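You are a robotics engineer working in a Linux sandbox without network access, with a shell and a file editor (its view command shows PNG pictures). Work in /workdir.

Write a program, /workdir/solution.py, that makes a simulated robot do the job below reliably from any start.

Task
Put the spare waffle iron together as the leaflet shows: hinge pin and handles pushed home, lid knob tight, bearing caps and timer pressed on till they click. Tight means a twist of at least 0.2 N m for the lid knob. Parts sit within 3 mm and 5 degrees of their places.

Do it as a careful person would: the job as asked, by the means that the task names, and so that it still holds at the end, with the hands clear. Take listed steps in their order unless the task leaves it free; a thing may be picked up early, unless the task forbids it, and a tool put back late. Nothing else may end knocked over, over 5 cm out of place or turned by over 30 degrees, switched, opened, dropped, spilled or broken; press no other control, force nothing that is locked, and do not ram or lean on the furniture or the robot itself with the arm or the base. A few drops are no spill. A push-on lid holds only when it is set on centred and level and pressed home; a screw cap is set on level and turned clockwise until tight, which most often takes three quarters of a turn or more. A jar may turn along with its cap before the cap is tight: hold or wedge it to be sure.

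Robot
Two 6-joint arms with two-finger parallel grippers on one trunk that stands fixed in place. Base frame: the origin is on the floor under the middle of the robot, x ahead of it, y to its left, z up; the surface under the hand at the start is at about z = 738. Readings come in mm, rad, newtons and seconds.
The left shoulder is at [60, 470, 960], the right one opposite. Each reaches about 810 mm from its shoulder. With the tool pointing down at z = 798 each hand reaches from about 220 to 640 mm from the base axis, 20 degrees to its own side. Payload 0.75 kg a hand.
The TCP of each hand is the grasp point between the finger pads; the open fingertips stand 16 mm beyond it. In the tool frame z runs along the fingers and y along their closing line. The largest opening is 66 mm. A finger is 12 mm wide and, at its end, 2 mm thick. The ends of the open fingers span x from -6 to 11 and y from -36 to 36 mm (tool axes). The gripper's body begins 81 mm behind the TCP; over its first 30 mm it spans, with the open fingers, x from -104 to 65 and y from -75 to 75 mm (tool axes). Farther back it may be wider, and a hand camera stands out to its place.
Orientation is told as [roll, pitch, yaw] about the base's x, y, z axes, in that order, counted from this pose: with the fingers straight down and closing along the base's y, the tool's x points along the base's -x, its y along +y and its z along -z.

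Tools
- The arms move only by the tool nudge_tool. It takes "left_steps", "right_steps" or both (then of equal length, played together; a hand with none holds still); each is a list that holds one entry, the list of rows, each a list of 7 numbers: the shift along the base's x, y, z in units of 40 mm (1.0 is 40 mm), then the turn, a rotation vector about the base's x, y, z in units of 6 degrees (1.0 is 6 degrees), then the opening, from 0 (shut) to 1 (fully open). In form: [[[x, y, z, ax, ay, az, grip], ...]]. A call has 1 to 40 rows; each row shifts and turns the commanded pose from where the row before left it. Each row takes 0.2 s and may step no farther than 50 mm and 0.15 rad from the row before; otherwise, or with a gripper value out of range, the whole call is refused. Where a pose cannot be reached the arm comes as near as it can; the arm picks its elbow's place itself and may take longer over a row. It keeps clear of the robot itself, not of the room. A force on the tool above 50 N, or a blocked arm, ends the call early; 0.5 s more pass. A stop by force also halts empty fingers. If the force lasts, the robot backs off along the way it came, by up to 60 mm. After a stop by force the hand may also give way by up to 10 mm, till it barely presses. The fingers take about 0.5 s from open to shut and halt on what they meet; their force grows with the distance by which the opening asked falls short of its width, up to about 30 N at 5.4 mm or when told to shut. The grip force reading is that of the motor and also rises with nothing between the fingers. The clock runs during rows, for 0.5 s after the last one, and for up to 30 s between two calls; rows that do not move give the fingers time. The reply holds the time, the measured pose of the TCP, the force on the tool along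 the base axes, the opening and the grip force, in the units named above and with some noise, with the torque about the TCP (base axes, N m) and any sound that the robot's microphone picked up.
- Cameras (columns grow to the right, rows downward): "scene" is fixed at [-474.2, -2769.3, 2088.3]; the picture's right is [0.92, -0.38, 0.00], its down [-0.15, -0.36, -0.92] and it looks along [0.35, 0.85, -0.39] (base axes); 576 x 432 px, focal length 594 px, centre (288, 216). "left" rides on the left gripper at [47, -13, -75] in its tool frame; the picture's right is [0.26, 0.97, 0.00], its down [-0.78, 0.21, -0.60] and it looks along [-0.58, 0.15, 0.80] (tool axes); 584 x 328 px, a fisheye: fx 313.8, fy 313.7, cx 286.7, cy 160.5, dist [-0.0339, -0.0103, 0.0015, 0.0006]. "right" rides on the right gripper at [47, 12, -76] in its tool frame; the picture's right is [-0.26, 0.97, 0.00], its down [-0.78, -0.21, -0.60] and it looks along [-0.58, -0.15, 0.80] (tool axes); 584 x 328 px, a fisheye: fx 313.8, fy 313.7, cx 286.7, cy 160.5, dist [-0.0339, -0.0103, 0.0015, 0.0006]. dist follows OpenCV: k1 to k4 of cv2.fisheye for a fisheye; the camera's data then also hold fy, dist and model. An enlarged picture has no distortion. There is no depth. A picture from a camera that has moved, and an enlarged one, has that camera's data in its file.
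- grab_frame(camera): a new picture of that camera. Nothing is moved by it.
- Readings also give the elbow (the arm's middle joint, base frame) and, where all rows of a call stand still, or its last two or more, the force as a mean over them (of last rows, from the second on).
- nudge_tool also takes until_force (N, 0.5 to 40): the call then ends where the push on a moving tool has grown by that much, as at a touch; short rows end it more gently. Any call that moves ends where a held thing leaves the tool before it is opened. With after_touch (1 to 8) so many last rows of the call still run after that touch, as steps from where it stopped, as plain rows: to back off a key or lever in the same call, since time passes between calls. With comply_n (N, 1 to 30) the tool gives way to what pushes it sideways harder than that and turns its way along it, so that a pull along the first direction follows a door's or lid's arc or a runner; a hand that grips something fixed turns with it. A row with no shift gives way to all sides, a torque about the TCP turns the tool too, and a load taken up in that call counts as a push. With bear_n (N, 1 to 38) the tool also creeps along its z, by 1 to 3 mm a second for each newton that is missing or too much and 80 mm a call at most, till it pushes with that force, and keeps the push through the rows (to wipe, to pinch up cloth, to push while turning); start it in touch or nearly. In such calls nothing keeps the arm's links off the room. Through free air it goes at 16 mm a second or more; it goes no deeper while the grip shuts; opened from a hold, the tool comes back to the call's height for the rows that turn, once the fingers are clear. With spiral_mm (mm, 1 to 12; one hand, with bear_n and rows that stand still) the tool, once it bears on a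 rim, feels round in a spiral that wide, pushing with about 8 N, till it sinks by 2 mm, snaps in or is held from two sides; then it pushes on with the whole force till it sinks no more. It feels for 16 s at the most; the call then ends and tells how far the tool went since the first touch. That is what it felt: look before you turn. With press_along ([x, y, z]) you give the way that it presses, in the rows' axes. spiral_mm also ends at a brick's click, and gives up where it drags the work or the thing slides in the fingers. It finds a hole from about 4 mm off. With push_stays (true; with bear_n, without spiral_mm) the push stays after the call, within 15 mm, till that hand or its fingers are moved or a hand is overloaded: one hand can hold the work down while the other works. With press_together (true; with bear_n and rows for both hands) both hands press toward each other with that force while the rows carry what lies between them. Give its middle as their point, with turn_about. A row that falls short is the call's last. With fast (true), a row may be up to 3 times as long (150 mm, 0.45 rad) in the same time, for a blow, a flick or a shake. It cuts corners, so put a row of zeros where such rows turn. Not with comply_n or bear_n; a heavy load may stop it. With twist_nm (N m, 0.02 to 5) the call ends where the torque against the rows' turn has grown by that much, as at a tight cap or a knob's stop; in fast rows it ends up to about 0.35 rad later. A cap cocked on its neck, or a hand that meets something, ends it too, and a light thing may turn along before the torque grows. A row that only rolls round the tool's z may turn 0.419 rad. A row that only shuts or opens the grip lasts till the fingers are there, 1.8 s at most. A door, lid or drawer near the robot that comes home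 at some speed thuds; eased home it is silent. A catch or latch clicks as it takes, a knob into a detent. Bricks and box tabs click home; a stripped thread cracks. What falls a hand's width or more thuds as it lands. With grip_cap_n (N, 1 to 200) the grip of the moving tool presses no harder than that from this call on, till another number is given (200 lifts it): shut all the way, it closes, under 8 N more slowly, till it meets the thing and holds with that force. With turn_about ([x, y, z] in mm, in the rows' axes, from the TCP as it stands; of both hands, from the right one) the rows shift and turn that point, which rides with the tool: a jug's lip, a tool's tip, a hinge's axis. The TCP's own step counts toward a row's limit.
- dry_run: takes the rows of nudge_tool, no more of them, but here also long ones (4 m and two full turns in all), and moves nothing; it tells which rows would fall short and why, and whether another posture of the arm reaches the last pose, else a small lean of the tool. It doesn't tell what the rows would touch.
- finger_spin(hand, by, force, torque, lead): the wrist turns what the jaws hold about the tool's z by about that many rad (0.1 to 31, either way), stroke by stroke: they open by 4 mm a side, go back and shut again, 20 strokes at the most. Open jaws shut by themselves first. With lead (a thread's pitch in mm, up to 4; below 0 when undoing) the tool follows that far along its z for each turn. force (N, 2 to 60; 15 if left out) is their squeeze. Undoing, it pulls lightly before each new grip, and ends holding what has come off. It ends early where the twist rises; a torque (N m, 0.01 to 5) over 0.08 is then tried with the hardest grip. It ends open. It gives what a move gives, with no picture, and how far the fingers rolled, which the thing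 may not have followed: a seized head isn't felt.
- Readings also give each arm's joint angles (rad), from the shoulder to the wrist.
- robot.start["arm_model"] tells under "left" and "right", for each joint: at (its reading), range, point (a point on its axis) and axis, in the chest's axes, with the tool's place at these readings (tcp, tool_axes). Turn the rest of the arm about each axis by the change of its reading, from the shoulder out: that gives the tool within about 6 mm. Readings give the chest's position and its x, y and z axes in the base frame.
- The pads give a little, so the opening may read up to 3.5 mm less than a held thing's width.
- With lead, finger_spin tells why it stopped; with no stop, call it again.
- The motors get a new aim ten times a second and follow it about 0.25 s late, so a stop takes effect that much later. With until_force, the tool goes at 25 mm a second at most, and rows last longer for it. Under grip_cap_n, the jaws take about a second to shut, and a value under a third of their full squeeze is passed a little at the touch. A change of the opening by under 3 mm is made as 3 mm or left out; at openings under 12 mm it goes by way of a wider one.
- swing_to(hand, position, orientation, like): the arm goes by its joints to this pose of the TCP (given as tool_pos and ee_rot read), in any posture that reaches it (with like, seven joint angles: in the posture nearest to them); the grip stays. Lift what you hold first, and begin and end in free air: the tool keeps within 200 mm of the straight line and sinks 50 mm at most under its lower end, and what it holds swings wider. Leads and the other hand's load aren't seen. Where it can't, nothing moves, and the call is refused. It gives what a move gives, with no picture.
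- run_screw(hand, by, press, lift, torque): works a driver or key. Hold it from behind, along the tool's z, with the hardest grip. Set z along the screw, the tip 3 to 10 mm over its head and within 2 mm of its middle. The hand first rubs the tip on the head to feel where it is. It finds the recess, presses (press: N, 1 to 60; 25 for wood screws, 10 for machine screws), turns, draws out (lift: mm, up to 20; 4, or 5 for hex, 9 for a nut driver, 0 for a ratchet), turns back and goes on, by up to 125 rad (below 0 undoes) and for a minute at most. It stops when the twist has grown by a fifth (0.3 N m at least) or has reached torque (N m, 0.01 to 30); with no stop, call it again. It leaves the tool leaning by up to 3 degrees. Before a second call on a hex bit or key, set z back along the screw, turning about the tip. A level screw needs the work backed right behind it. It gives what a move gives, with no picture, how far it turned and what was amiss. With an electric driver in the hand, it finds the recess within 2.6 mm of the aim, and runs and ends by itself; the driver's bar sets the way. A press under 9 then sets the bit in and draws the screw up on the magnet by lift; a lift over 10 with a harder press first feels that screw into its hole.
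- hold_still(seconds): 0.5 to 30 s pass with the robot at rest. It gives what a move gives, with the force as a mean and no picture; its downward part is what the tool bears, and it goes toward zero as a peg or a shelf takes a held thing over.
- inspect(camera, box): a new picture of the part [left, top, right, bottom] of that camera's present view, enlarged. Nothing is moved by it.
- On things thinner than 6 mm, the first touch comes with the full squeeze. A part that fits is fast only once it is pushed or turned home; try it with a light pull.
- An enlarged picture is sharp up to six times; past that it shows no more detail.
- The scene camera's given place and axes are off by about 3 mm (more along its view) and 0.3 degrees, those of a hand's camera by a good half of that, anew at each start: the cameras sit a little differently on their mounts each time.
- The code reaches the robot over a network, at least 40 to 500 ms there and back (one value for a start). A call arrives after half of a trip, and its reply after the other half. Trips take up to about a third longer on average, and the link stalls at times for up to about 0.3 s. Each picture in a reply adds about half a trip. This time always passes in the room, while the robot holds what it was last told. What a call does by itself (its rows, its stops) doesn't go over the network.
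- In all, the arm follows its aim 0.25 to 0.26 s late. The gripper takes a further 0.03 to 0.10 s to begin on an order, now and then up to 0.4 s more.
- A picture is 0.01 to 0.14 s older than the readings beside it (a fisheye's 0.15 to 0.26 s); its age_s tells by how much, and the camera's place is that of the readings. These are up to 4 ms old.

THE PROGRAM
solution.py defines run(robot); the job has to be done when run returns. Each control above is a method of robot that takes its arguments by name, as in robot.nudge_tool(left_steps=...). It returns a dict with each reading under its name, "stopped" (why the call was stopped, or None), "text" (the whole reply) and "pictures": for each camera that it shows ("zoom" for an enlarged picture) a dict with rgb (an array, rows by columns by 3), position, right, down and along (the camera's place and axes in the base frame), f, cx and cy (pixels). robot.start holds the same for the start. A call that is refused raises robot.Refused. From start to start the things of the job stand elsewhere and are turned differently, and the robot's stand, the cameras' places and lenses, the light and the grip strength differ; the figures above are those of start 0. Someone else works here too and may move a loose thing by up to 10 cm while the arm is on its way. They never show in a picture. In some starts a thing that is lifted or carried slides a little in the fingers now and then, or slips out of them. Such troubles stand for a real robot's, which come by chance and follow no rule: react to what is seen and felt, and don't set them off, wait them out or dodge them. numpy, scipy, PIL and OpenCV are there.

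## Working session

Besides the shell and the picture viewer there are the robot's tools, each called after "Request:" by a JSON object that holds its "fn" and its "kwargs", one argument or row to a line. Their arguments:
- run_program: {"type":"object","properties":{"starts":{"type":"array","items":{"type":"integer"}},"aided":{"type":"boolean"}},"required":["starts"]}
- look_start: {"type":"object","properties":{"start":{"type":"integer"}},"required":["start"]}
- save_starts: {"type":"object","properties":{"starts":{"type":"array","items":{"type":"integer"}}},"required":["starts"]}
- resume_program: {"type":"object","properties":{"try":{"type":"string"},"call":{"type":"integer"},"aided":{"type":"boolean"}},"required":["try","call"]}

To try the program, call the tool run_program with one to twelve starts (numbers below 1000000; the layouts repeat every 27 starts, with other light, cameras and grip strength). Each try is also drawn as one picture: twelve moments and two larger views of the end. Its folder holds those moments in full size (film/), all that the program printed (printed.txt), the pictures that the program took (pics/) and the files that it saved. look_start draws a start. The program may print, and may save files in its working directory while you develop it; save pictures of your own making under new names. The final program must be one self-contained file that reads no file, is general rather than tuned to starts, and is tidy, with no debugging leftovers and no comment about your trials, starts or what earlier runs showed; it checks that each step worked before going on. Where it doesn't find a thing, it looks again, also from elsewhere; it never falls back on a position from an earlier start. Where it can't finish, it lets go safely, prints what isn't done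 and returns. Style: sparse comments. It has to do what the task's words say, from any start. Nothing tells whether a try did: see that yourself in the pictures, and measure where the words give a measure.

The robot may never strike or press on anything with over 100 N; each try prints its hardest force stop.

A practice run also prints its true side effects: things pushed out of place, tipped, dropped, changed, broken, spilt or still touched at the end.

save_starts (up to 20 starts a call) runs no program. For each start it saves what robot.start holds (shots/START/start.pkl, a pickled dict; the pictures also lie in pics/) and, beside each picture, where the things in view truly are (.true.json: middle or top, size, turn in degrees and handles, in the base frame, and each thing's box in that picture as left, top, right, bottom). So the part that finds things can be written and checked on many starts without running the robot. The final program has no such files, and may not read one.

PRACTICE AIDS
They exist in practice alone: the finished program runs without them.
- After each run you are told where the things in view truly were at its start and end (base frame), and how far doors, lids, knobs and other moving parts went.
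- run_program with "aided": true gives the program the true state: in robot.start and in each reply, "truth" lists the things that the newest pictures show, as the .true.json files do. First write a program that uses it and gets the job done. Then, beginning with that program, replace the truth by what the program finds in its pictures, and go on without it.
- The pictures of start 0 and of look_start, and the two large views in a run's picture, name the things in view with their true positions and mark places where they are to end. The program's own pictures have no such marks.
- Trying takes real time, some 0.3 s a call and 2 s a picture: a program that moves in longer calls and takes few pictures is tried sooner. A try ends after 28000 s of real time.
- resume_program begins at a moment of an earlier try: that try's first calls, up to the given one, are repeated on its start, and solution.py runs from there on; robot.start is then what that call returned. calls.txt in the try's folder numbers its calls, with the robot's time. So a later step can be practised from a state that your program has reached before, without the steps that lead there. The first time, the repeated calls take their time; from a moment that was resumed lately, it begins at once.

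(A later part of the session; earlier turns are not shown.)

```bash
cd /workdir && ls && wc -l src/*.py && cat mk.sh
```

```text
__pycache__
alltruth.txt
bundle.py
calib.py
crop.py
dims1.pkl
errm.py
errm2.py
exp1.py
exp10.py
exp11.py
exp12.py
exp13.py
exp14.py
exp15.py
exp2.py
exp3.py
exp4.py
exp5.py
exp6.py
exp7.py
exp8.py
exp9.py
fing.py
kin.py
kin2.sh
lg.sh
m2.py
meas.py
mk.sh
mont.py
pics
plot.py
pmodels.py
rep.py
replay.py
res.py
runs
shots
showlog.py
solution.py
src
start0
sub.py
tmp
topview.py
tune.py
vv.py
   218 src/a_core.py
   182 src/b_shape.py
   113 src/c_edge.py
   167 src/d_parts.py
    52 src/dev_kin.py
   177 src/dev_log.py
    82 src/dev_min.py
   170 src/e_belief.py
   227 src/f_arm.py
   151 src/g_find.py
   351 src/h_world.py
   312 src/i_survey.py
   345 src/j_hands.py
   297 src/k_table.py
   266 src/l_fit.py
   267 src/l_pair.py
   379 src/m_job.py
  3756 total
#!/bin/bash
# usage: mk.sh extra files...
cat src/[a-z]_*.py "$@" > solution.py && python -m py_compile solution.py && wc -l solution.py
```

```bash
cd /workdir && cat src/j_hands.py
```

```text
# ---------------------------------------------------------------- taking hold and putting down

PAD, TIP = vec(3, 0, 9), vec(3.4, 0, 16)


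class Grip:
    """A pose of the tool in a part's axes; slant: the part turns so far as the fingers shut."""

    def __init__(self, point, closing, approach, width, cost, play=8.0, slant=0.0, sway=1.0):
        R = np.array([np.cross(closing, approach), closing, approach]).T
        self.shut = pose(point - R @ PAD, R)
        self.T = pose(point - rz(slant) @ R @ PAD, rz(slant) @ R)
        self.width, self.cost, self.slant, self.sway = width, cost, slant, sway
        self.opening, self.gap = min(66.0, width + 2 * play), 0.0 if play else 3.0


def grips_at(point, closing, width, cost=0.0, lean=50, **how):
    closing = unit(closing)
    return [Grip(vec(*point), k * closing, rot(closing * a) @ -EZ, width, cost, **how)
            for a in np.arange(-lean, min(lean + 1, 180), 10) * DEG for k in BOTH]


def pokes_at(point, way):
    """Poses in which the shut fingers meet an upright face with the corner of their tips."""
    found = []
    for lean in (20, 30, 40, 50):
        for k in BOTH:
            closing, approach = k * np.cross(way, EZ), np.sin(lean * DEG) * way - np.cos(lean * DEG) * EZ
            R = np.array([np.cross(closing, approach), closing, approach]).T
            corner = TIP + 5 * np.sign(R[:, 0] @ way) * EX
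            found.append(Grip(point + R @ (PAD - corner), closing, approach, 0, abs(lean - 40) / 40, play=0))
    return found


def presses_on(point, closing, opening, lean=20):
    """Poses in which the tips of the parted fingers stand on a level face."""
    return [Grip(vec(*point) + g.T[:3, :3] @ (PAD - TIP), g.T[:3, 1], g.T[:3, 2], opening, 2 * (1 + g.T[2, 2]), play=0)
            for g in grips_at(point, closing, opening, lean=lean)]


def around(step):
    return [vec(np.cos(a), np.sin(a), 0) for a in np.arange(0, 360, step) * DEG]


def every_grip(kind):
    if kind is PAN:
        return [g for k in BOTH for g in grips_at((0, k * 88.5, 20), EY, 3, sway=3)] + [
            g for k in BOTH for y in (0, 25, -25) for g in grips_at((k * 99, y, 11.5), EX, 2, 0.3 + abs(y) / 80, sway=3)]
    if kind is HOUSING:
        return [g for u in around(15) if u[0] > 0.6 and abs(u[1]) > 0.3
                for g in grips_at(92.2 * u + 15 * EZ, u, 5.5, 0.5 * abs(u[1]), 20, sway=4)]
    if kind is EARED:
        return [g for k in BOTH for g in grips_at((0, 106 * k, 15), EX, 28, lean=30, sway=2)] + [
            g for u in around(10) if abs(u[0]) > 0.3
            for g in grips_at(84 * u + 26 * EZ, u, 6, 1.6 - abs(u[1]), 40, play=6, sway=2)]
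    if kind is BOSSED:
        return [g for u in around(15)[:12] for g in grips_at((0, 0, 26), u, 22, play=10)]
    if kind is LID:
        return grips_at((48, 0, 43), EY, 22.6, lean=30)
    if kind is BLOCK:
        return grips_at((0, 0, 27), EY, 38, lean=180) + grips_at((0, 0, 23), EX, 24, 0.25, 180)
    if kind is CAP:
        return grips_at((0, 0, 22), EY, 49, lean=180, play=7) + grips_at((0, 0, 33), EX, 31, 0.8, 180)
    if kind is PIN:
        return grips_at((0, -32, 11), EX, 20, lean=180)
    if kind is KNOB:
        return [g for u in around(30)[:6] for g in grips_at((0, 0, 14), u, 30, lean=180)]
    if kind is TIMER:
        return grips_at((0, 0, 13), EY, 36, lean=180) + grips_at((0, 0, 13), EX, 48, 0.3, 180, play=7)
    return grips_at((10, 0, 11), EY, 24, lean=180)


def spin_grips():
    """Grips on the knob that put its axis on that of the wrist."""
    return [Grip(12.5 * EZ + 2.6 * np.cross(u, -EZ), u, -EZ, 30, 0) for u in around(30)]


def table_grips(kind):
    """Grips to shift a part by: a block clings less to pads on its sides, and a far long part can be met askew."""
    if kind is BLOCK:
        return grips_at((0, 0, 27), EY, 38, 1.2, 180) + grips_at((0, 0, 23), EX, 24, lean=180)
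    point, closing, width = ((0, 0, 11), EY, 24) if kind is HANDLE else ((0, -30, 11), EX, 20)
    return every_grip(kind) + [
        g for slant in (-35, -20, 20, 35) if kind in (HANDLE, PIN)
        for g in grips_at(point, closing, width, 0.5 + abs(slant) / 40, play=21, slant=slant * DEG, sway=4)]


class Hands(Finder):
    def stance(self, arm, T, weight=0.0):
        """How awkward a pose of the tool is; infinite if it is out of reach."""
        q = arm.joints(T) if T[2, 2] < -0.1 else None
        if q is None:
            return np.inf
        return (0.7 * np.arccos(max(-1.0, min(1.0, -T[2, 2]))) + 0.2 * abs(q[3]) + 0.08 * abs(q[5])
                + 1.5 * max(0, 0.95 - q[2]) + 2 * max(0, 0.55 - q[4])
                + 0.6 * max(0, arm.effort(q, weight) - STRAIN))

    def worst_stance(self, arm, poses, weight=0.0):
        """The worst stance on a way; infinite also if the wrist would have to turn past its stop."""
        worst = max(self.stance(arm, T, weight) for T in poses)
        if worst < np.inf and np.any(np.abs(np.diff([arm.joints(T)[5] for T in poses])) > 2.5):
            return np.inf
        return worst

    def choose(self, arms, part, grips, places, way=45 * EZ):
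        """The handiest (cost, arm, grip, place) to bring a part to one of the (cost, pose) places, or None."""
        rooms, best = {}, (np.inf,)

        def free(arm, grip, at, *without):
            if (arm, without) not in rooms:
                rooms[arm, without] = Room(self, arm, False, without)
            return rooms[arm, without].clearance(arm.joints(at), grip.opening) > 1.0

        picks = []
        for arm in arms:
            for grip in grips:
                T = part.pose() @ grip.T
                cost = grip.cost + self.stance(arm, T, part.kind.weight)
                if cost < np.inf and arm.joints(T @ pose(-55 * EZ)) is not None:
                    picks.append((cost, arm, grip))
        for first, arm, grip in sorted(picks, key=lambda p: p[0]):
            if first >= best[0] or not free(arm, grip, part.pose() @ grip.T):
                continue
            ends = []
            for extra, place in places:
                if first + extra < best[0]:
                    T = place @ grip.shut
                    cost = first + extra + max(self.stance(arm, B, part.kind.weight) for B in (T, shifted(T, way)))
                    if cost < np.inf and arm.effort(arm.joints(T), part.kind.weight) < STRENGTH:
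                        ends.append((cost, place))
            for cost, place in sorted(ends, key=lambda e: e[0])[:6]:
                if cost < best[0] and free(arm, grip, place @ grip.shut, part):
                    best = cost, arm, grip, place
        return best if len(best) > 1 else None

    def handiest(self, arms, part, grips, poses=()):
        """The best (arm, grip) for a part that is to pass through the given poses."""
        rooms = {arm: Room(self, arm, partner=False) for arm in arms}
        rated = [(g.cost + self.worst_stance(arm, [T @ g.T for T in (part.pose(), *poses)]), arm, g)
                 for arm in arms for g in grips]
        for cost, arm, grip in sorted(rated, key=lambda r: r[0]):
            T = part.pose() @ grip.T
            if cost < np.inf and arm.joints(T @ pose(-55 * EZ)) is not None:
                if rooms[arm].clearance(arm.joints(T @ pose(-grip.gap * EZ)), grip.opening) > 0.5:
                    return arm, grip
        raise Trouble(f"no hand gets at the {part.kind.name}")

    def make_way(self, arm, T):
        """Brings the tool to T, with the other arm out of the way if need be."""
        try:
            if Room(self, arm).from_partner(arm.joints(T)) < 18:
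                raise Trouble("the other hand is there")
            self.travel(arm, T)
        except Trouble:
            if arm.held and not arm.has_hold():
                raise
            self.rest(self.other(arm))
            self.travel(arm, T)

    def sight(self, arm, part):
        """Measures a part that lies before the hand, and what is around it; returns how far it has moved."""
        view, was = self.picture(arm), part.pose()
        if part.fitted:
            self.unsettle()
            self.measure_work(view)
        else:
            loosen = lambda much: part.loosen(lying(part.local, 2.5 * much, 2.5 * much))
            loosen(1)
            if not self.search(view, [part], loosen):
                raise self.lose(part)
            self.measure_all(view, part)
        return gap(was, part.pose())[0]

    def reach_for(self, arm, part, grip):
        at = lambda back: part.pose() @ grip.T @ pose(-back * EZ)
        self.make_way(arm, at(55))
        if self.sight(arm, part) > 18:
            raise Trouble(f"the {part.kind.name} has moved")
        arm.grip = grip.opening / 66
        self.glide(arm, at(30), 6)
        self.settle(arm, lambda: at(26), 1.5, 3)
        self.glide(arm, at(5), 6)
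        arm.touching = part
        self.advance(arm, lambda: at(0), at(0)[:3, 2], 4.0, near=1.0)

    def grasp(self, arm, part, grip):
        self.set_grip(arm, 0)
        arm.hold, arm.slipped = grip, False
        if not arm.has_hold() or arm.width > grip.width + 4:
            self.draw_back(arm, grip.opening)
            raise Trouble(f"the fingers missed the {part.kind.name}")
        off = inv(part.pose() @ grip.T @ pose(PAD)) @ arm.pose() @ pose(PAD)
        off = pose(off[:3, 3] * (1, 0, 1), ry(rotvec(off[:3, :3])[1]))
        part.put(arm, pose(PAD) @ inv(grip.shut @ pose(PAD) @ off), np.zeros((6, 6)))
        arm.held = part
        self.doubt_hold(arm, grip.sway)

    def doubt_hold(self, arm, much):
        part = arm.held
        part.loosen(seen_from(inv(part.local) @ pose(PAD), spread(0.8, 0.25, 0.8, 0.8, 1.5, 0.6) * much ** 2))

    def laid_like(self, part, local):
        """Where a part lies on the table, given that it rests on the same face as at local."""
        lies = inv(self.table.pose()) @ part.pose()
        return pose((*lies[:2, 3], local[2, 3]), rz(yaw_of(lies @ inv(local))) @ local[:3, :3])

    def slide_nearer(self, arm, ease):
        """Slides the held part over the table to where the shoulder lifts it with ease."""
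        T, things, weight = arm.pose(), Room(self, arm).things, arm.held.kind.weight
        P = apply(T, np.vstack([self.load_of(arm), hand_points(arm.width)]))
        apart, inward = min(12, nearest(things, P, 20).min() - 1), unit((shoulder(arm.hand) - T[:3, 3]) * (1, 1, 0))
        found = [(max(arm.effort(arm.q, weight), ease), 0 * EZ)]
        for angle in np.arange(-60, 61, 15) * DEG:
            for far in range(10, 200, 10):
                shift = far * rz(angle) @ inward
                q = arm.joints(shifted(T, shift), min(0.15, far / 300))
                if q is None or nearest(things, P + shift, 20).min() < apart:
                    break
                found.append((max(arm.effort(q, weight), ease) + far / 500, shift))
        shift = min(found, key=lambda f: f[0])[1]
        if any(shift):
            self.glide(arm, shifted(T, shift), 5)
        if arm.effort(arm.q, weight) > STRENGTH + 0.05 * self.tries:
            local, name = self.laid_like(arm.held, arm.held.rested), arm.held.kind.name
            self.let_go(arm, self.table, local, lying(local, 3, 3))
            raise Trouble(f"the {name} is too far out to be lifted")

    def lift(self, arm, height=30):
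        part, ease = arm.held, EASE - 0.4 * min(self.tries, 3)
        if part.pose()[2, 3] < self.table.pose()[2, 3] + 8 and arm.effort(arm.q, part.kind.weight) > ease:
            self.slide_nearer(arm, ease)
        if gap(self.table.pose() @ part.rested, part.pose())[0] < 130:
            part.rested = self.laid_like(part, part.rested)
        arm.borne, arm.borne_at, arm.touching = part.kind.weight, apply(part.local, part.kind.centre), None
        self.glide(arm, self.raised(arm, arm.pose(), height), 6)

    def measure_held(self, view, arm):
        if not arm.has_hold():
            raise Trouble(f"the {arm.held.kind.name} slipped out")
        return self.search(view, [arm.held], lambda much: self.doubt_hold(arm, much))

    def take(self, arm, part, grip):
        self.reach_for(arm, part, grip)
        if part.parent is self.table:
            part.rested = part.local
        self.grasp(arm, part, grip)
        self.lift(arm)
        self.doubt_hold(arm, grip.sway)
        self.measure_held(self.picture(arm), arm)

    def advance(self, arm, goal, way, most, firm=0.0, near=0.5, step=4.0):
        """Moves along way till goal() is near and holds against firm newtons, or pushing with most is in vain.

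        Returns how far off the goal still is.
        """
        off = lambda: goal()[:3, 3] - arm.pose()[:3, 3]
        force, was, trim, clicks, soft = 0.0, 0.0, np.zeros(3), self.clicks, arm.softness(way)
        for _ in range(45):
            before = off() @ way
            if before < near and (was >= firm or before < -4):
                break
            lead = np.clip(before + 0.3, 0.5, 2.0 if force > 1.5 else step)
            path = self.line(arm, arm.pose(), shifted(goal(), (lead - before) * way + trim), 2.0)
            if path is None:
                break
            path += [path[-1]] * int(abs(force - was) / 3)
            push = np.outer(np.linspace(was, force, len(path) + 1)[1:], way)
            if not self.send({arm: arm.rows(path, push) + arm.still(1)}):
                was = 0.0
                break
            was, gain = force, before - off() @ way
            self.advanced(arm, goal, way, force)
            aside = off() - (off() @ way) * way
            trim = 0.85 * trim + 0.6 * unit(aside) * max(0, np.linalg.norm(aside) - 0.4)
            trim *= min(1, 2.5 / (np.linalg.norm(trim) + 1e-9))
            stalled = gain < 0.35 * lead
            if self.clicks > clicks or stalled and force >= most:
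                break
            if stalled or off() @ way < near:
                force = min(most, force + min(2.0, 2.5 / soft) + 0.35 * force)
            else:
                force = max(0, force - max(0, gain - lead) / soft)
        arm.pushing, arm.eased = was * way, arm.joints(shifted(goal(), -(off() @ way) * way), 0.0)
        return off() @ way

    def advanced(self, arm, goal, way, force):
        pass

    def relax(self, *arms):
        """Stops pushing, and stays where the tool is."""
        count = 1 + int(max(np.linalg.norm(arm.pushing) for arm in arms) / 4)
        fading, plans = np.linspace(1, 0, count + 1)[1:], {}
        for arm in arms:
            arm.side[1:3] = 0
            arm.last = arm.q if arm.eased is None else (arm.q + arm.eased) / 2
            plans[arm] = arm.rows([arm.last] * count, np.outer(fading, arm.pushing)) + arm.still(1)
            arm.pushing = np.zeros(3)
        self.send(plans)

    def let_go(self, arm, base, local, cov):
        part = arm.held
        arm.borne = 0.0
        self.relax(arm)
        part.put(base, local, cov)
        arm.held = None
        self.draw_back(arm, arm.hold.opening)

    def draw_back(self, arm, opening):
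        self.set_grip(arm, opening)
        self.glide(arm, arm.pose() @ pose(-30 * EZ), 5)
        arm.touching, arm.grip = None, 1.0
        self.glide(arm, arm.pose() @ pose(-25 * EZ), 8)

    def set_down(self, arm, local):
        """Puts the held part on the table and measures where it lies."""
        part = arm.held
        at = lambda up: shifted(self.table.pose() @ local, up * EZ) @ inv(part.local)
        self.make_way(arm, at(30))
        self.doubt_hold(arm, 1.5)
        self.measure_held(self.picture(arm), arm)
        self.glide(arm, at(8), 6)
        arm.touching = self.table
        self.advance(arm, lambda: at(0), -EZ, 6.0, 2.0)
        local, held = self.laid_like(part, local), part.local
        self.let_go(arm, self.table, local, lying(local, 2.0, 2.0))
        try:
            self.sight(arm, part)
        except Trouble:
            self.shed(arm, part, held)
            raise

    def shed(self, arm, part, held):
        """Strips off a part that has come along on a finger, by setting it down again and moving on past it."""
        view, opened = self.picture(arm), (arm.width - arm.hold.width) / 2 * EY
        fit = max((Fit(view, part.shape, inv(arm.eye.local) @ shifted(held, k * opened), spread(2, 2, 2, 3, 3, 3))
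                   .best(self.belief.dice) for k in BOTH), key=Fit.worth)
        if fit.worth() > 0.55:
            T = shifted(arm.pose(), (part.pose() - arm.eye.pose() @ fit.C)[:3, 3])
            self.glide(arm, shifted(T, 6 * EZ), 6)
            arm.touching = self.table
            self.advance(arm, lambda: shifted(T, -14 * EZ), -EZ, 6.0)
            self.relax(arm)
            self.draw_back(arm, 66)
```

```bash
cd /workdir && cat src/k_table.py
```

```text
# ---------------------------------------------------------------- making room, and drawing the frame within reach

WORK_X, WORK_Y = 372, -130
CELL = 5.0
BACKS = {HANDLE: presses_on((0, 0, 23), EX, 34, 50), PIN: presses_on((0, -28, 23), EY, 16, 50)}


class Workplace(Hands):
    def plan_table(self):
        """The table reaches at least as far as the parts on it; the frame is to come to its near edge."""
        self.frame, self.housing, self.lid = (self.of_kind(kind)[0] for kind in (FRAME, HOUSING, LID))
        self.axes = flat(*self.frame.local[:2, 3], 0, yaw_of(self.frame.local))
        P = apply(inv(self.axes), np.vstack([apply(p.local, p.kind.coarse) for p in self.parts]))[:, :2]
        self.low, self.high, self.staged = P.min(0), P.max(0), np.eye(4)
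        y = min(0, max(self.low[1] + 106, apply(inv(self.axes), (WORK_X, WORK_Y + 150, 0))[1]))
        for work_y in WORK_Y - np.arange(0, 81, 20):
            x = (work_y - apply(self.axes, (0, y, 0))[1]) / self.axes[1, 0]
            self.lay_lanes(0, 0, x, y)
            if self.housing_places():
                break
        self.under_handles = apply(self.axes @ flat(x, y, 0), crust(corners((170, 262), pm(38), (0, 10)), 8.0))

    def lay_lanes(self, x0, y0, x, y):
        self.stops = [vec(x0, y), vec(x, y)]
        self.lanes = [(vec(x0 - 170, y - 105), vec(x0 + 170, max(y, y0) + 105)),
                      (vec(min(x, x0) - 170, y - 105), vec(max(x, x0) + 170, y + 105))]

    def footprint(self, kind, local):
        return thinned(apply(inv(self.axes) @ local, kind.coarse)[:, :2], 8.0)

    def from_lanes(self, P):
        return np.min([np.linalg.norm(P - np.clip(P, low, high), axis=-1) for low, high in self.lanes]
                      + [np.full(P.shape[:-1], 999.0)], axis=0)

    def covers(self, part, points):
        P = apply(part.pose(), part.kind.coarse)
        return cKDTree(points[:, :2]).query(P[:, :2])[0].min() < 20

    def in_lane(self, part):
        return (self.from_lanes(self.footprint(part.kind, part.local)).min() < 14
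                or part.kind in SMALL and part.kind is not BLOCK and self.covers(part, self.under_handles))

    def way_in(self, part):
        """The ground over which a far part is drawn before it can be lifted."""
        hand = min(SIDE, key=lambda hand: outreach(hand, part.pose()))
        far = np.clip(outreach(hand, part.pose()) - 630 + 16 * part.kind.weight, 0, 190)
        shift = far * unit((shoulder(hand) - part.centre()) * (1, 1, 0))
        return np.vstack([apply(part.pose(), part.kind.coarse) + k * shift for k in (0.5, 1)])

    def spots(self, part, rests, apart, ignore=(), also=()):
        """Free poses on the table for a part, each with the room that it has to spare."""
        origin = self.low - 320
        grid = np.moveaxis(np.indices(((self.high + 320 - origin) / CELL).astype(int)), 0, -1) * CELL + origin
        cells = lambda P: tuple(np.clip(np.round((P - origin) / CELL).astype(int), 0, np.array(grid.shape[:2]) - 1).T)
        empty = np.ones(grid.shape[:2], np.uint8)
        taken = [apply(p.pose(), p.kind.skin) for p in self.parts if p is not part and p not in ignore]
        if part.kind in SMALL and part.kind is not BLOCK:
            taken.append(self.under_handles)
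        taken += [self.way_in(p) for p in self.of_kind(PAN) if p is not part and p.parent is self.table]
        for P in taken + [self.leaflet, *also]:
            empty[cells(apply(inv(self.axes), P)[:, :2])] = 0
        room = cv2.distanceTransform(empty, cv2.DIST_L2, 5) * CELL - apart
        if part.pose()[2, 2] > 0.7:
            room = np.minimum(room, self.from_lanes(grid) - 22)
        on_table = np.minimum(grid - self.low, self.high - grid).min(-1) - 12
        middles = grid[::2, ::2][on_table[::2, ::2] > 0]
        found = []
        for rest in rests:
            P = apply(rest, part.kind.coarse)
            spare = np.full(len(middles), 99.0)
            for field, points in ((room, P), (on_table, P[P[:, 2] < 12])):
                for p in thinned(points[:, :2], 8.0 if part.kind in SMALL else 16.0):
                    spare = np.minimum(spare, field[cells(middles + p)])
            found += [(s, self.axes @ shifted(rest, (*m, 0))) for s, m in zip(spare, middles) if s > 0]
        return found

    def draw_nearer(self, part):
        """Drags a part that lies crosswise and far off towards the shoulder, with the fingertips on its back."""
        arm, grip = self.handiest(self.arms, part, BACKS[part.kind])
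        inward = unit((shoulder(arm.hand) - part.centre()) * (1, 1, 0))
        others = np.vstack([apply(p.pose(), p.kind.coarse) for p in self.parts if p is not part])
        far = 0
        while (far < outreach(arm.hand, part.pose()) - 520 and not self.covers(part, others - inward * (far + 5))
               and arm.joints(shifted(part.pose() @ grip.T, inward * (far + 5))) is not None):
            far += 5
        self.reach_for(arm, part, grip)
        self.advance(arm, lambda: part.pose() @ grip.T, -EZ, 5.0, 3.0)
        start = arm.pose()
        self.play(arm, [shifted(start, inward * d) for d in range(0, far + 1, 5)], -4 * EZ)
        local = shifted(part.local, (arm.pose() - start)[:3, 3] * (1, 1, 0))
        part.put(self.table, local, lying(local, 6, 6))
        self.relax(arm)
        self.draw_back(arm, grip.opening)
        self.sight(arm, part)

    def shift_to(self, part, arms, places):
        """Brings a part to the best of some (cost, pose on the table)."""
        places = sorted(places, key=lambda p: p[0])
        groups = [[k for k, (_, T) in enumerate(places) if outreach(arm.hand, T) < reach]
                  for arm in arms for reach in (630, 740)]
        places = [(places[k][0], self.table.pose() @ places[k][1])
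                  for k in sorted({k for group in groups for k in group[:12] + group[12:400:12]})]
        grips = table_grips(part.kind)
        plan = self.choose(arms, part, grips, places)
        for _ in range(3):
            if plan is None and places and part.kind in BACKS:
                self.draw_nearer(part)
                plan = self.choose(arms, part, grips, places)
        if plan is None:
            raise Trouble(f"no way to move the {part.kind.name}")
        _, arm, grip, place = plan
        self.take(arm, part, grip)
        self.set_down(arm, inv(self.table.pose()) @ place)

    def parking_places(self, part, also):
        """Poses for a small part where the hand that is to fit it reaches it well."""
        rests = [flat(0, 0, 0, a * DEG) for a in range(0, 360, 30)]
        at_left = lambda T: apply(inv(self.axes), T[:3, 3])[0] < self.stops[1][0] - 170
        either = part.kind in (BLOCK, CAP) and not any(
            p.fitted or at_left(p.pose()) for p in self.of_kind(part.kind) if p is not part)
        places, posts = [], apply(self.axes @ flat(*self.stops[1], 0), [(-150, 0, 0), (150, 0, 0)])
        for spare, T in self.spots(part, rests, 24 - 2 * min(self.tries, 4), also=also):
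            out = (T[:3, 3] - shoulder("left" if either and at_left(T) else "right"))[:2]
            far = np.linalg.norm(out)
            across = abs(unit(out) @ T[:2, 0 if part.kind is PIN else 1]) if part.kind.turns else 0
            cost = max(0, far - 490) / 100 * (1 + across) + max(0, 290 - far) / 40 + max(spare / 40, (8 - spare) / 8)
            places.append((cost + max(0, 120 - np.linalg.norm(posts - T[:3, 3], axis=1).min()) / 40, T))
        return places

    def as_if(self, part, local, plan):
        """What plan() would give if a part lay elsewhere on the table."""
        was, (part.parent, part.local) = (part.parent, part.local), (self.table, local)
        try:
            return plan()
        finally:
            part.parent, part.local = was

    def roomy_places(self, part, rest, count):
        spots = self.spots(part, [flat(0, 0, 0, a * DEG) @ rest for a in range(0, 360, 30)], 24)
        rated = [(self.belief.dice.rand() - min(spare, 50) / 100, T) for spare, T in spots[::3]
                 if 380 < min(outreach(hand, T) for hand in SIDE) < 660]
        return [T for _, T in sorted(rated, key=lambda r: r[0])[:count]]

    def stand_up(self, part):
        """Takes a toppled part leaning one way and sets it down leaning the other, after a shift to where that can be."""
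        for _ in range(4):
            if part.pose()[2, 2] > 0.7:
                return
            lies = pose(part.local[2, 3] * EZ, part.local[:3, :3])
            rest = UPRIGHT if lies[2, 2] > -0.5 else toppled(part.kind)[0]
            grips, places = every_grip(part.kind), [(0, self.table.pose() @ T) for T in self.roomy_places(part, rest, 90)]
            turning = lambda: self.choose(self.arms, part, [g for g in grips if -0.8 < (part.pose() @ g.T)[2, 2] < -0.6], places)
            plan = turning()
            if plan is None:
                good = (T for T in self.roomy_places(part, lies, 60) if self.as_if(part, T, turning))
                shifts = (self.choose(self.arms, part, grips, [(0, self.table.pose() @ T)]) for T in good)
                plan = next((plan for plan in shifts if plan), None)
            if plan is None:
                break
            self.take(plan[1], part, plan[2])
            self.set_down(plan[1], inv(self.table.pose()) @ plan[3])
        if part.pose()[2, 2] < 0.7:
            raise Trouble(f"no way to stand the {part.kind.name} up")

    def park(self, part, also=()):
        self.stand_up(part)
        self.shift_to(part, self.arms, self.parking_places(part, also))

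    def put_back(self, arm):
        """Lays the held part down where it came from, or else at the nearest free place."""
        part = arm.held
        if arm.touching is not None:
            self.relax(arm)
            self.lift(arm)
        rests = [flat(0, 0, 0, a * DEG) for a in range(0, 360, 20)]
        rate = lambda T: (gap(T, part.rested)[0] / 300
                          + self.stance(arm, self.table.pose() @ T @ inv(part.local), part.kind.weight))
        for k in range(4):
            places = sorted((T for _, T in self.spots(part, rests, 25)[::7]), key=rate) if k else [part.rested]
            try:
                return self.set_down(arm, places[min(10 * k * k - 10 * k, len(places) - 1)])
            except Trouble:
                if arm.held is None or not arm.has_hold() or k == 3:
                    raise

    def loose_small(self):
        return [p for p in self.parts if p.kind in SMALL and p.parent is self.table]

    def clear_spot(self, wanted):
        for p in self.loose_small():
            if self.covers(p, wanted):
                self.park(p, [wanted])

    def housing_places(self):
        """Both hands reach the housing if its long stem lies at the frame's front left corner."""
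        corner = self.axes @ flat(*self.stops[-1] + (-190, -115), 0)
        rests = [flat(0, 0, 0, -a * DEG) for a in (17, 24, 31, 38, 45)]
        return [(np.linalg.norm(apply(T, (250, 0, 0)) - corner[:3, 3]) / 25 + abs(yaw_of(inv(corner) @ T) + 0.54) * 2
                 + max(0, 280 - apply(T, (232, 0, 0))[0]) / 8, T)
                for _, T in self.spots(self.housing, rests, 16, self.loose_small())]

    def move_large(self, part, arm, places):
        if not places:
            raise Trouble(f"no room for the {part.kind.name}")
        best = min(places, key=lambda p: p[0])
        self.clear_spot(apply(best[1], part.kind.skin))
        self.shift_to(part, [arm], [best])

    def lid_places(self):
        rest = flat(0, 0, 0, yaw_of(inv(self.axes) @ self.lid.local))
        return [(np.linalg.norm(T[:3, 3] - self.lid.local[:3, 3]) / 100, T)
                for _, T in self.spots(self.lid, [rest], 14, self.loose_small())]

    def prepare(self):
        """Clears a lane, and brings the frame through it to where both hands reach all of it."""
        x, y = apply(inv(self.axes), self.frame.local[:3, 3])[:2]
        self.lay_lanes(x, y, *self.stops[1])
        if self.in_lane(self.lid):
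            self.move_large(self.lid, self.right, self.lid_places())
        if gap(self.housing.local, self.staged)[0] > 20:
            self.move_large(self.housing, self.left, self.housing_places())
            self.staged = self.housing.local
        while waiting := [p for p in self.loose_small() if self.in_lane(p)]:
            self.park(min(waiting, key=lambda p: p.local[1, 3]))
        if self.lost:
            raise Trouble(f"the {self.lost[0].kind.name} has been moved")
        self.bring_frame()

    def frame_offset(self, stop):
        return apply(self.axes, (*stop, 0)) - self.frame.local[:3, 3]

    def drag_frame(self, arm, stop, press):
        frame, kept, start = self.frame, arm.bias.copy(), arm.pose()
        way = unit(self.frame_offset(stop))
        for _ in range(12):
            left = self.frame_offset(stop)
            if left @ way < 6:
                break
            was = arm.pose()[:3, 3]
            goal = pose((*(was + unit(left) * min(35, np.linalg.norm(left)))[:2], start[2, 3]), start[:3, :3])
            path = self.line(arm, arm.pose(), goal, 4.0)
            if path is None:
                break
            push = (3 + 0.25 * press) * way - press * EZ
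            free = self.send({arm: arm.rows(path, np.linspace(arm.pushing, push, len(path))) + arm.still(2)})
            arm.pushing = push
            self.advanced(arm, lambda: goal, way, 8)
            if free:
                off = arm.q - path[-1]
                arm.bias += 0.5 * off
            frame.local = shifted(frame.local, (arm.pose()[:3, 3] - was) * (1, 1, 0))
            frame.loosen(lying(frame.local, 5, 2.5))
            view = self.picture(arm)
            if not free or not (self.measure_work(view) if frame.fitted else self.measure(view, frame)):
                frame.loosen(lying(frame.local, 12, 4))
                break
        arm.bias = kept
        self.relax(arm)

    def pull_frame(self):
        """Hooks the fingertips behind the fence, and draws the frame to the table's near edge."""
        arm, frame, stop = self.right, self.frame, self.stops[0]
        grips = [Grip(vec(0, -84 - 7 * np.sin(a), 18 + 7 * np.cos(a) + 5.5 * np.sin(a)), k * EX, rx(a) @ -EZ, 34, 0)
                 for a in np.arange(0, 41, 5) * DEG for k in BOTH]
        grips = [g for g in grips if g.T[1, 0] < 0]
        _, grip = self.handiest([arm], frame, grips, [shifted(frame.pose(), self.frame_offset(stop))])
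        self.reach_for(arm, frame, grip)
        self.advance(arm, lambda: frame.pose() @ grip.T, -EZ, 10.0, 6.0)
        self.drag_frame(arm, stop, 12)
        self.glide(arm, shifted(arm.pose(), 15 * EZ), 5)
        self.draw_back(arm, grip.opening)
        self.sight(arm, frame)

    def slide_frame(self, stop):
        """Moves the frame sideways by one of its posts."""
        for _ in range(3):
            offset = self.frame_offset(stop)
            if abs(offset @ self.axes[:3, 0]) < 15:
                return
            hand = self.left if offset[1] > 0 else self.right
            x = -150 * SIDE[hand.hand]
            grips = grips_at((x, 0, 72), EY, 56, lean=70, play=5) + grips_at((x, 0, 80), EX, 30, 0.3, 70)
            _, grip = self.handiest([hand], self.frame, grips, [shifted(self.frame.pose(), offset)])
            self.reach_for(hand, self.frame, grip)
            self.set_grip(hand, 0)
            self.drag_frame(hand, stop, 0)
            self.draw_back(hand, grip.opening)
            self.sight(hand, self.frame)

    def bring_frame(self):
        for _ in range(3):
            if self.frame_offset(self.stops[0]) @ self.axes[:3, 1] < -15:
                self.pull_frame()
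        self.slide_frame(self.stops[1])
        self.lanes = []
```

```bash
cd /workdir && cat src/m_job.py
```

```text
# ---------------------------------------------------------------- the leaflet's steps

ORDER = (PAN, BLOCK, BLOCK, HOUSING, CAP, CAP, HANDLE, EARED, BOSSED, LID, PIN, KNOB, TIMER, HANDLE)
ROLL, TIGHT, TIGHT_AT_LEAST = 2.6, 0.5, 0.36
CAP_PRESSES = presses_on((0, 0, 36.2), EY, 26) + presses_on((0, 0, 36.2), EX, 16)
TIMER_PRESSES = presses_on((0, 0, 19.5), EX, 30)
PIN_PRESSES = presses_on((0, -28, 20), EX, 14)


class Job(Pair):
    done = 0

    def steps(self):
        frame, housing, lid = self.frame, self.housing, self.lid
        handle = lambda base, z: Seat(HANDLE, base, flat(221, 0, z), 66, -EX, (-37, 0, 10))
        return [(self.fit_pan, Seat(PAN, frame, flat(0, 0, 18), 5)),
                *[(self.fit_block, Seat(BLOCK, frame, flat(x, 0, 92), 12)) for x in (-150, 150)],
                (self.fit_housing, Seat(HOUSING, frame, flat(0, 0, 106), 12)),
                *[(self.fit_clip, Seat(CAP, frame, flat(x, 0, 104), 28, short=4)) for x in (-150, 150)],
                (self.fit_handle, handle(housing, 10)),
                (self.fit_eared, Seat(EARED, housing, flat(0, 0, 4), 22, short=7)),
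                (self.fit_bossed, Seat(BOSSED, housing, flat(0, 0, 23), 6)),
                (self.fit_lid, Seat(LID, housing, flat(0, 0, 30), 15, mouth=(-116, 0, -8))),
                (self.fit_pin, Seat(PIN, housing, flat(-116, -13, 30), 60, EY, (0, 45, 10))),
                (self.fit_knob, Seat(KNOB, lid, flat(0, 0, 35), 15.6, short=5)),
                (self.fit_clip, Seat(TIMER, lid, flat(57.75, 0, 36), 10, short=3.5)),
                (self.fit_handle, handle(lid, 12))]

    def plug_in(self, seat, arms, grips=None):
        self.install(seat, arms, lambda arm: self.enter(arm, seat) and self.slide_in(arm, seat), grips)

    def lay_on(self, seat, arms, within):
        def go_in(arm):
            self.advance(arm, lambda: seat.tool(), -EZ, 5.0, 2.0, step=3.0)
            self.true_up(arm, seat, within)
            return seat.out() < 4
        self.install(seat, arms, go_in)

    def insist(self, seat, *limits):
        if not self.sits(seat, *limits):
            seat.part.fitted = False
            raise Trouble(f"the {seat.kind.name} does not sit in its place")

    def fit_pan(self, seat):
        self.lay_on(seat, [self.right], 1.2)
        self.insist(seat, 1.5, 2.4, 3)

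    def fit_block(self, seat):
        self.plug_in(seat, self.arms[::-1])
        self.insist(seat, 2.5)

    def fit_housing(self, seat):
        if not seat.part.fitted:
            self.stage_housing(seat)
            self.bring_by_both(seat, self.left)
            self.release_by_both(seat.part, seat.base, seat.local)
        self.review(seat)
        self.insist(seat, 2.5)

    def fit_clip(self, seat):
        clicks = self.clicks
        self.plug_in(seat, self.arms[::-1])
        self.insist(seat, 6.5)
        self.press(seat, CAP_PRESSES if seat.kind is CAP else TIMER_PRESSES, 38.0)
        if self.clicks == clicks:
            self.review(seat)
            self.insist(seat, 4, 2.5, 5)
            if self.tries < 2 or not seat.holds(1.0):
                raise Trouble(f"the {seat.kind.name} has not clicked")

    def push_home(self, seat, face):
        for _ in range(2):
            if seat.out() > 1.0:
                self.poke(self.right, seat, face)
        if not self.sits(seat, 1.8, 4, 45):
            raise Trouble(f"the {seat.kind.name} is not home")

    def fit_handle(self, seat):
        go_in = lambda arm: self.enter(arm, seat) and (self.slide_in(arm, seat, 2) or seat.out() < 25)
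        self.install(seat, [self.right], go_in, [g for g in every_grip(HANDLE) if g.T[0, 0] > 0])
        self.push_home(seat, vec(37, 0, 12))

    def fit_eared(self, seat):
        """Both hands bring the grid into the housing; then the right one sways its ears into the notches."""
        part, arm = seat.part, self.right
        if not part.fitted:
            self.stage_eared(seat)
            self.bring_by_both(seat, arm)
            self.leave(self.left)
            try:
                self.sway_in(arm, seat)
            finally:
                self.release_by_both(part, seat.base, seat.local)
        self.review(seat)
        self.insist(seat, 2.0, 2.8, 1.8)

    def sway_in(self, arm, seat):
        part, held = seat.part, inv(seat.part.local)
        ear = apply(held, PAD)
        arm.borne /= 2
        for k in range(4):
            self.advance(arm, lambda: seat.pose() @ held, -EZ, 4.0, 2.0, step=3.0)
            self.study(arm, seat, 1.5)
            self.report(seat)
            if seat.holds(1.8, 4, 1.8):
                return self.true_up(arm, seat, 1.3)
            self.play(arm, [seat.pose(-1) @ pose(ear + 2.5 * np.sin(a / 3) * EX, rz((1.5 + k) * DEG * np.sin(a)))
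                            @ pose(-ear) @ held for a in np.arange(1, 37) * np.pi / 6], -2 * EZ)

    def reach_across(self, arm, seat):
        """The arm cannot raise the grid so far out: it lifts it near the shoulder, then goes only outward and down."""
        part, bearing = seat.part, lambda v: np.arctan2(v[1], v[0])
        grips = [Grip(26 * EZ, -u, rot(u * lean * DEG) @ -EZ, 22, abs(lean - 30 + 3 * self.tries) / 15, play=10)
                 for u in around(15) for lean in (20, 30, 40, 50)]
        self.rest(self.other(arm))
        self.take(arm, part, self.handiest([arm], part, grips)[1])
        outward = unit((seat.pose()[:3, 3] - shoulder(arm.hand)) * (1, 1, 0))
        seat.local = seat.local @ flat(0, 0, 0, bearing(outward) - bearing(seat.tool()[:3, 2]))

        def at(short, out, tip):
            edge = seat.pose(6)[:3, 3] - 87 * outward
            return pose(edge + out * EZ - short * outward, rot(tip * np.cross(outward, EZ))) @ shifted(seat.tool(), -edge)

        down = lambda tip: shifted(at(2, 0, tip), apply(at(2, 0, 0), PAD) - apply(at(2, 0, tip), PAD))
        bent = lambda T: arm.joints(T) is not None and arm.joints(T)[2] > 0.8
        tip = next((a for a in np.arange(0, 31, 2) * DEG if bent(at(14, 45, a)) and bent(down(a))), None)
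        near = next((T for T in (at(short, 65, 0) for short in range(14, 300, 10))
                     if bent(T) and arm.effort(arm.joints(T), arm.borne) < EASE - 0.3), None)
        if tip is None or near is None:
            raise Trouble(f"the {arm.hand} hand does not reach")
        self.travel(arm, near)
        self.glide(arm, at(14, 45, tip), 12)
        arm.touching = seat.base
        try:
            self.watch(self.other(arm), seat.spot())
            self.study(arm, seat, 1.0)
        finally:
            self.glide(arm, at(4, 8, tip), 4)
            self.advance(arm, lambda: at(3, 0, tip), -EZ, 3.0, step=3.0)
            self.advance(arm, lambda: down(tip), unit((down(tip) - at(2, 9, tip))[:3, 3]), 6.0, 2.0, step=3.0)
            self.release(arm, seat)

    def nudge(self, arm, seat, within):
        """Slides a part that lies loose on its seat to the middle of it."""
        part = seat.part
        _, grip = self.handiest([arm], part, every_grip(part.kind))
        self.reach_for(arm, part, grip)
        self.grasp(arm, part, grip)
        part.fitted, arm.borne, arm.borne_at = False, part.kind.weight, PAD
        try:
            self.watch(self.other(arm), seat.spot())
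            self.true_up(arm, seat, within)
        finally:
            self.release(arm, seat)

    def fit_bossed(self, seat):
        if seat.part.parent is self.table and seat.part.centre()[1] > 0:
            self.reach_across(self.left, seat)
        else:
            self.lay_on(seat, [self.right], 1.0)
        for within in (1.0, 1.6):
            if not seat.holds(1.8, within, 2.5):
                self.nudge(self.right, seat, 0.9)
        self.insist(seat, 1.8, 2.5, 2.5)

    def fit_lid(self, seat):
        """The lid goes over the grid's stud first, then its knuckle is swayed in between the lugs."""
        x, y = apply(inv(self.housing.pose()), self.of_kind(BOSSED)[0].pose()[:3, 3])[:2]
        stud = Seat(LID, self.housing, flat(x, y, 30, y / 116), 25, mouth=seat.mouth, short=19, over=55)
        stud.part = self.lid

        def go_in(arm):
            if not self.enter(arm, stud):
                return False
            self.play(arm, [stud.pose(19 - k / 4) @ flat(0, 0, 0, 2.5 * DEG * np.sin(k * np.pi / 4))
                            @ inv(self.lid.local) for k in range(1, 37)])
            self.study(arm, seat, 2.0)
            self.report(seat)
            if apply(inv(seat.pose()) @ self.lid.pose(), (-116, 0, 0))[2] > 15:
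                return False
            self.advance(arm, lambda: seat.tool(), -EZ, 6.0, 2.0, step=3.0)
            self.true_up(arm, seat, 0.9, (48, 0, 0))
            return seat.out() < 3
        self.install(stud, [self.right], go_in, [g for g in every_grip(LID) if g.T[0, 0] > 0])
        self.report(seat)
        self.insist(seat, 2.0, 4.0, 3)

    def fit_pin(self, seat):
        self.plug_in(seat, [self.right], [g for g in every_grip(PIN) if g.T[1, 0] < 0])
        self.push_home(seat, vec(0, -45, 10))
        for _ in range(2):
            if abs(seat.part.pose()[2, 0]) > 2.5 * DEG:
                self.press(seat, PIN_PRESSES, 2.0)
                self.review(seat)

    def roll(self, arm, q, start, end, step=0.14, **how):
        """Turns the wrist alone; the other joints stay at q."""
        angles = np.linspace(start, end, int(abs(end - start) / step) + 2)[1:]
        return self.send({arm: arm.rows([np.r_[q[:5], a] for a in angles]) + arm.still(2)}, **how)

    def stroke(self, arm, seat, sense):
        """Grips the knob and turns it once as far as the wrist goes; True if it has become tight."""
        self.set_grip(arm, 44)
        self.roll(arm, arm.q, arm.q[5], -sense * ROLL)
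        axis = lambda: apply(seat.pose(), (0, 0, 14)) + seat.aside()
        self.settle(arm, lambda: pose(axis() + PAD[2] * EZ, rz(yaw_of(arm.pose() @ pose(R=DOWN))) @ DOWN), 0.7, 3)
        q = arm.q
        self.set_grip(arm, 0)
        if arm.width < 22:
            raise Trouble("the fingers missed the lid knob")
        if self.roll(arm, q, q[5], sense * ROLL, **({"twist_nm": 0.25} if sense > 0 else {})):
            return False
        twists = [0.0]
        for aim in np.arange(arm.q[5], min(arm.q[5] + 0.8, ROLL + 0.35), 3 * DEG):
            self.roll(arm, q, aim, aim + 3 * DEG, 0.03)
            twists.append(abs(self.reply[arm.hand + "_moment"][2]))
            if min(twists[-2:]) > TIGHT:
                break
        self.roll(arm, q, arm.q[5], arm.q[5])
        return np.mean(twists[-3:]) > TIGHT_AT_LEAST

    def turn_knob(self, seat, senses):
        """Makes strokes till the knob is tight; False if they run out first."""
        arm, knob, tight = self.right, seat.part, False
        _, grip = self.handiest([arm], knob, spin_grips())
        self.reach_for(arm, knob, grip)
        self.watch(self.left, knob.centre())
        for sense in senses:
            tight = self.stroke(arm, seat, sense)
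            self.unsettle(0.5)
            knob.loosen(spread(0.5, 0.5, 1.5, 1, 1, 0.1))
            for view in self.pictures([self.left], knob.centre(), 200):
                self.measure_work(view)
            self.report(seat)
            if tight:
                break
        self.draw_back(arm, 46)
        self.review(seat)
        return tight

    def fit_knob(self, seat):
        if not seat.part.fitted:
            stud = apply(inv(self.lid.pose()), self.of_kind(BOSSED)[0].pose()[:3, 3])
            seat.local = flat(*np.clip(stud[:2], -0.8, 0.8), 35)
            self.plug_in(seat, [self.right], spin_grips())
            self.insist(seat, 9)
        if not self.turn_knob(seat, [1] * 9):
            raise Trouble("the lid knob does not get tight")
        if not seat.holds(2.0):
            self.turn_knob(seat, [-1] * 3)
            raise Trouble("the lid knob binds before it is down")

    def centre_lid(self, seat):
        """The lid can swing a little on its pin, and the knob's twist takes it along."""
        arm, stem = self.right, vec(165, 0, 22)
        for _ in range(4):
            _, grip = self.handiest([arm], self.lid, grips_at(stem, EY, 14.2, play=9))
            self.make_way(arm, self.lid.pose() @ grip.T @ pose(-55 * EZ))
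            self.unsettle()
            for view in self.pictures(self.arms[::-1], apply(self.lid.pose(), stem), 300):
                self.measure_work(view)
            self.report(seat)
            if abs(seat.aside(stem) @ seat.pose()[:3, 1]) < 1.5:
                return
            self.reach_for(arm, self.lid, grip)
            self.set_grip(arm, 0)
            aside = lambda: apply(inv(seat.pose() @ grip.T) @ arm.pose(), PAD)[1] * arm.pose()[:3, 1]
            goal = shifted(arm.pose(), -aside())
            self.advance(arm, lambda: goal, -unit(aside()), 3.0, near=0.2, step=1.5)
            self.relax(arm)
            self.lid.put(self.housing, seat.local, spread(0.7, 1.0, 0.3, 0.2, 0.2, 0.5))
            self.draw_back(arm, grip.opening)
        if not seat.holds(2.0, 2.0, 1.0):
            raise Trouble("the lid does not lie square on the housing")

    def free_hands(self):
        for arm in self.arms:
            part = arm.held
            if part is not None and not arm.has_hold():
                arm.held, arm.borne = None, 0.0
                part.put(self.table, self.laid_like(part, UPRIGHT), np.zeros((6, 6)))
                self.lose(part)
                self.dropped.append(part.kind)
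            if arm.held is None and arm.touching is not None:
                self.relax(arm)
                self.draw_back(arm, arm.width + 16)
        for arm in self.arms:
            if arm.held is not None:
                self.put_back(arm)
            arm.grip = 1.0

    def attempt(self, action, most):
        for self.tries in range(most):
            try:
                if self.tries:
                    self.free_hands()
                if self.tries and self.frame.fitted:
                    self.find_work()
                if self.lost:
                    self.survey()
                return action()
            except (Trouble, self.robot.Refused, np.linalg.LinAlgError) as trouble:
                self.troubled(trouble)
                if self.tries == most - 1 or isinstance(trouble, Missing):
                    raise

    def troubled(self, trouble):
        pass

    def do_step(self, step, seat):
        if seat.part is None or not seat.part.fitted:
            hand = min(SIDE, key=lambda hand: outreach(hand, seat.pose()))
            seat.part = min((p for p in self.of_kind(seat.kind) if not p.fitted), key=lambda p: outreach(hand, p.pose()))
        part = seat.part
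        if self.tries and part.kind in (PAN, BOSSED, LID) and part.parent is self.table:
            self.clear_spot(self.way_in(part))
        try:
            step(seat)
        except Trouble:
            arm = part.parent
            if arm in self.arms and not arm.has_hold() and np.linalg.norm((seat.pose() - part.pose())[:2, 3]) < (
                    25 if seat.local_way[2] else seat.depth - 10):
                self.release(arm, seat)
            raise

    def recheck(self, step, seat):
        """Does a step again if its part has worked loose since."""
        if seat.part.fitted:
            self.look_over(min(self.arms, key=lambda arm: outreach(arm.hand, seat.pose())), seat.part)
            seat.part.loosen(spread(*0.3 + 1.5 * np.abs(seat.local_way), 1, 1, 1))
            self.review(seat)
        if not (seat.part.fitted and seat.holds(1.3, 3, 4)):
            self.do_step(step, seat)

    def assemble(self, steps):
        self.frame.fitted = True
        for step, seat in steps:
            self.attempt(lambda: self.do_step(step, seat), 6)
            self.done += 1

    def check_over(self, steps):
        self.attempt(lambda: self.centre_lid(next(seat for _, seat in steps if seat.kind is LID)), 3)
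        for step, seat in steps:
            if seat.kind in (HANDLE, PIN) or self.pops and seat.kind in (CAP, TIMER):
                self.attempt(lambda: self.recheck(step, seat), 3)

    def work(self):
        for arm in self.arms:
            self.rest(arm)
        for arm in self.arms[::-1]:
            self.calibrate_mount(arm)
            self.get_bearings(arm)
            self.rest(arm)
        self.survey()
        self.plan_table()
        self.attempt(self.prepare, 8)
        steps = self.steps()
        self.assemble(steps)
        self.check_over(steps)

    def stand_back(self):
        for action in (self.free_hands, self.free_hands, lambda: self.rest(self.left), lambda: self.rest(self.right)):
            try:
                action()
            except (Trouble, self.robot.Refused) as trouble:
                print(f"While clearing the hands: {trouble}.")


def run(robot):
    job = Job(robot)
    try:
        job.work()
        print("The waffle iron is assembled.")
    except (Trouble, robot.Refused, np.linalg.LinAlgError) as trouble:
        print(f"Stopped: {trouble}. Not done: {', '.join(k.name for k in ORDER[job.done:]) or 'the last check'}.")
    finally:
        job.stand_back()
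```

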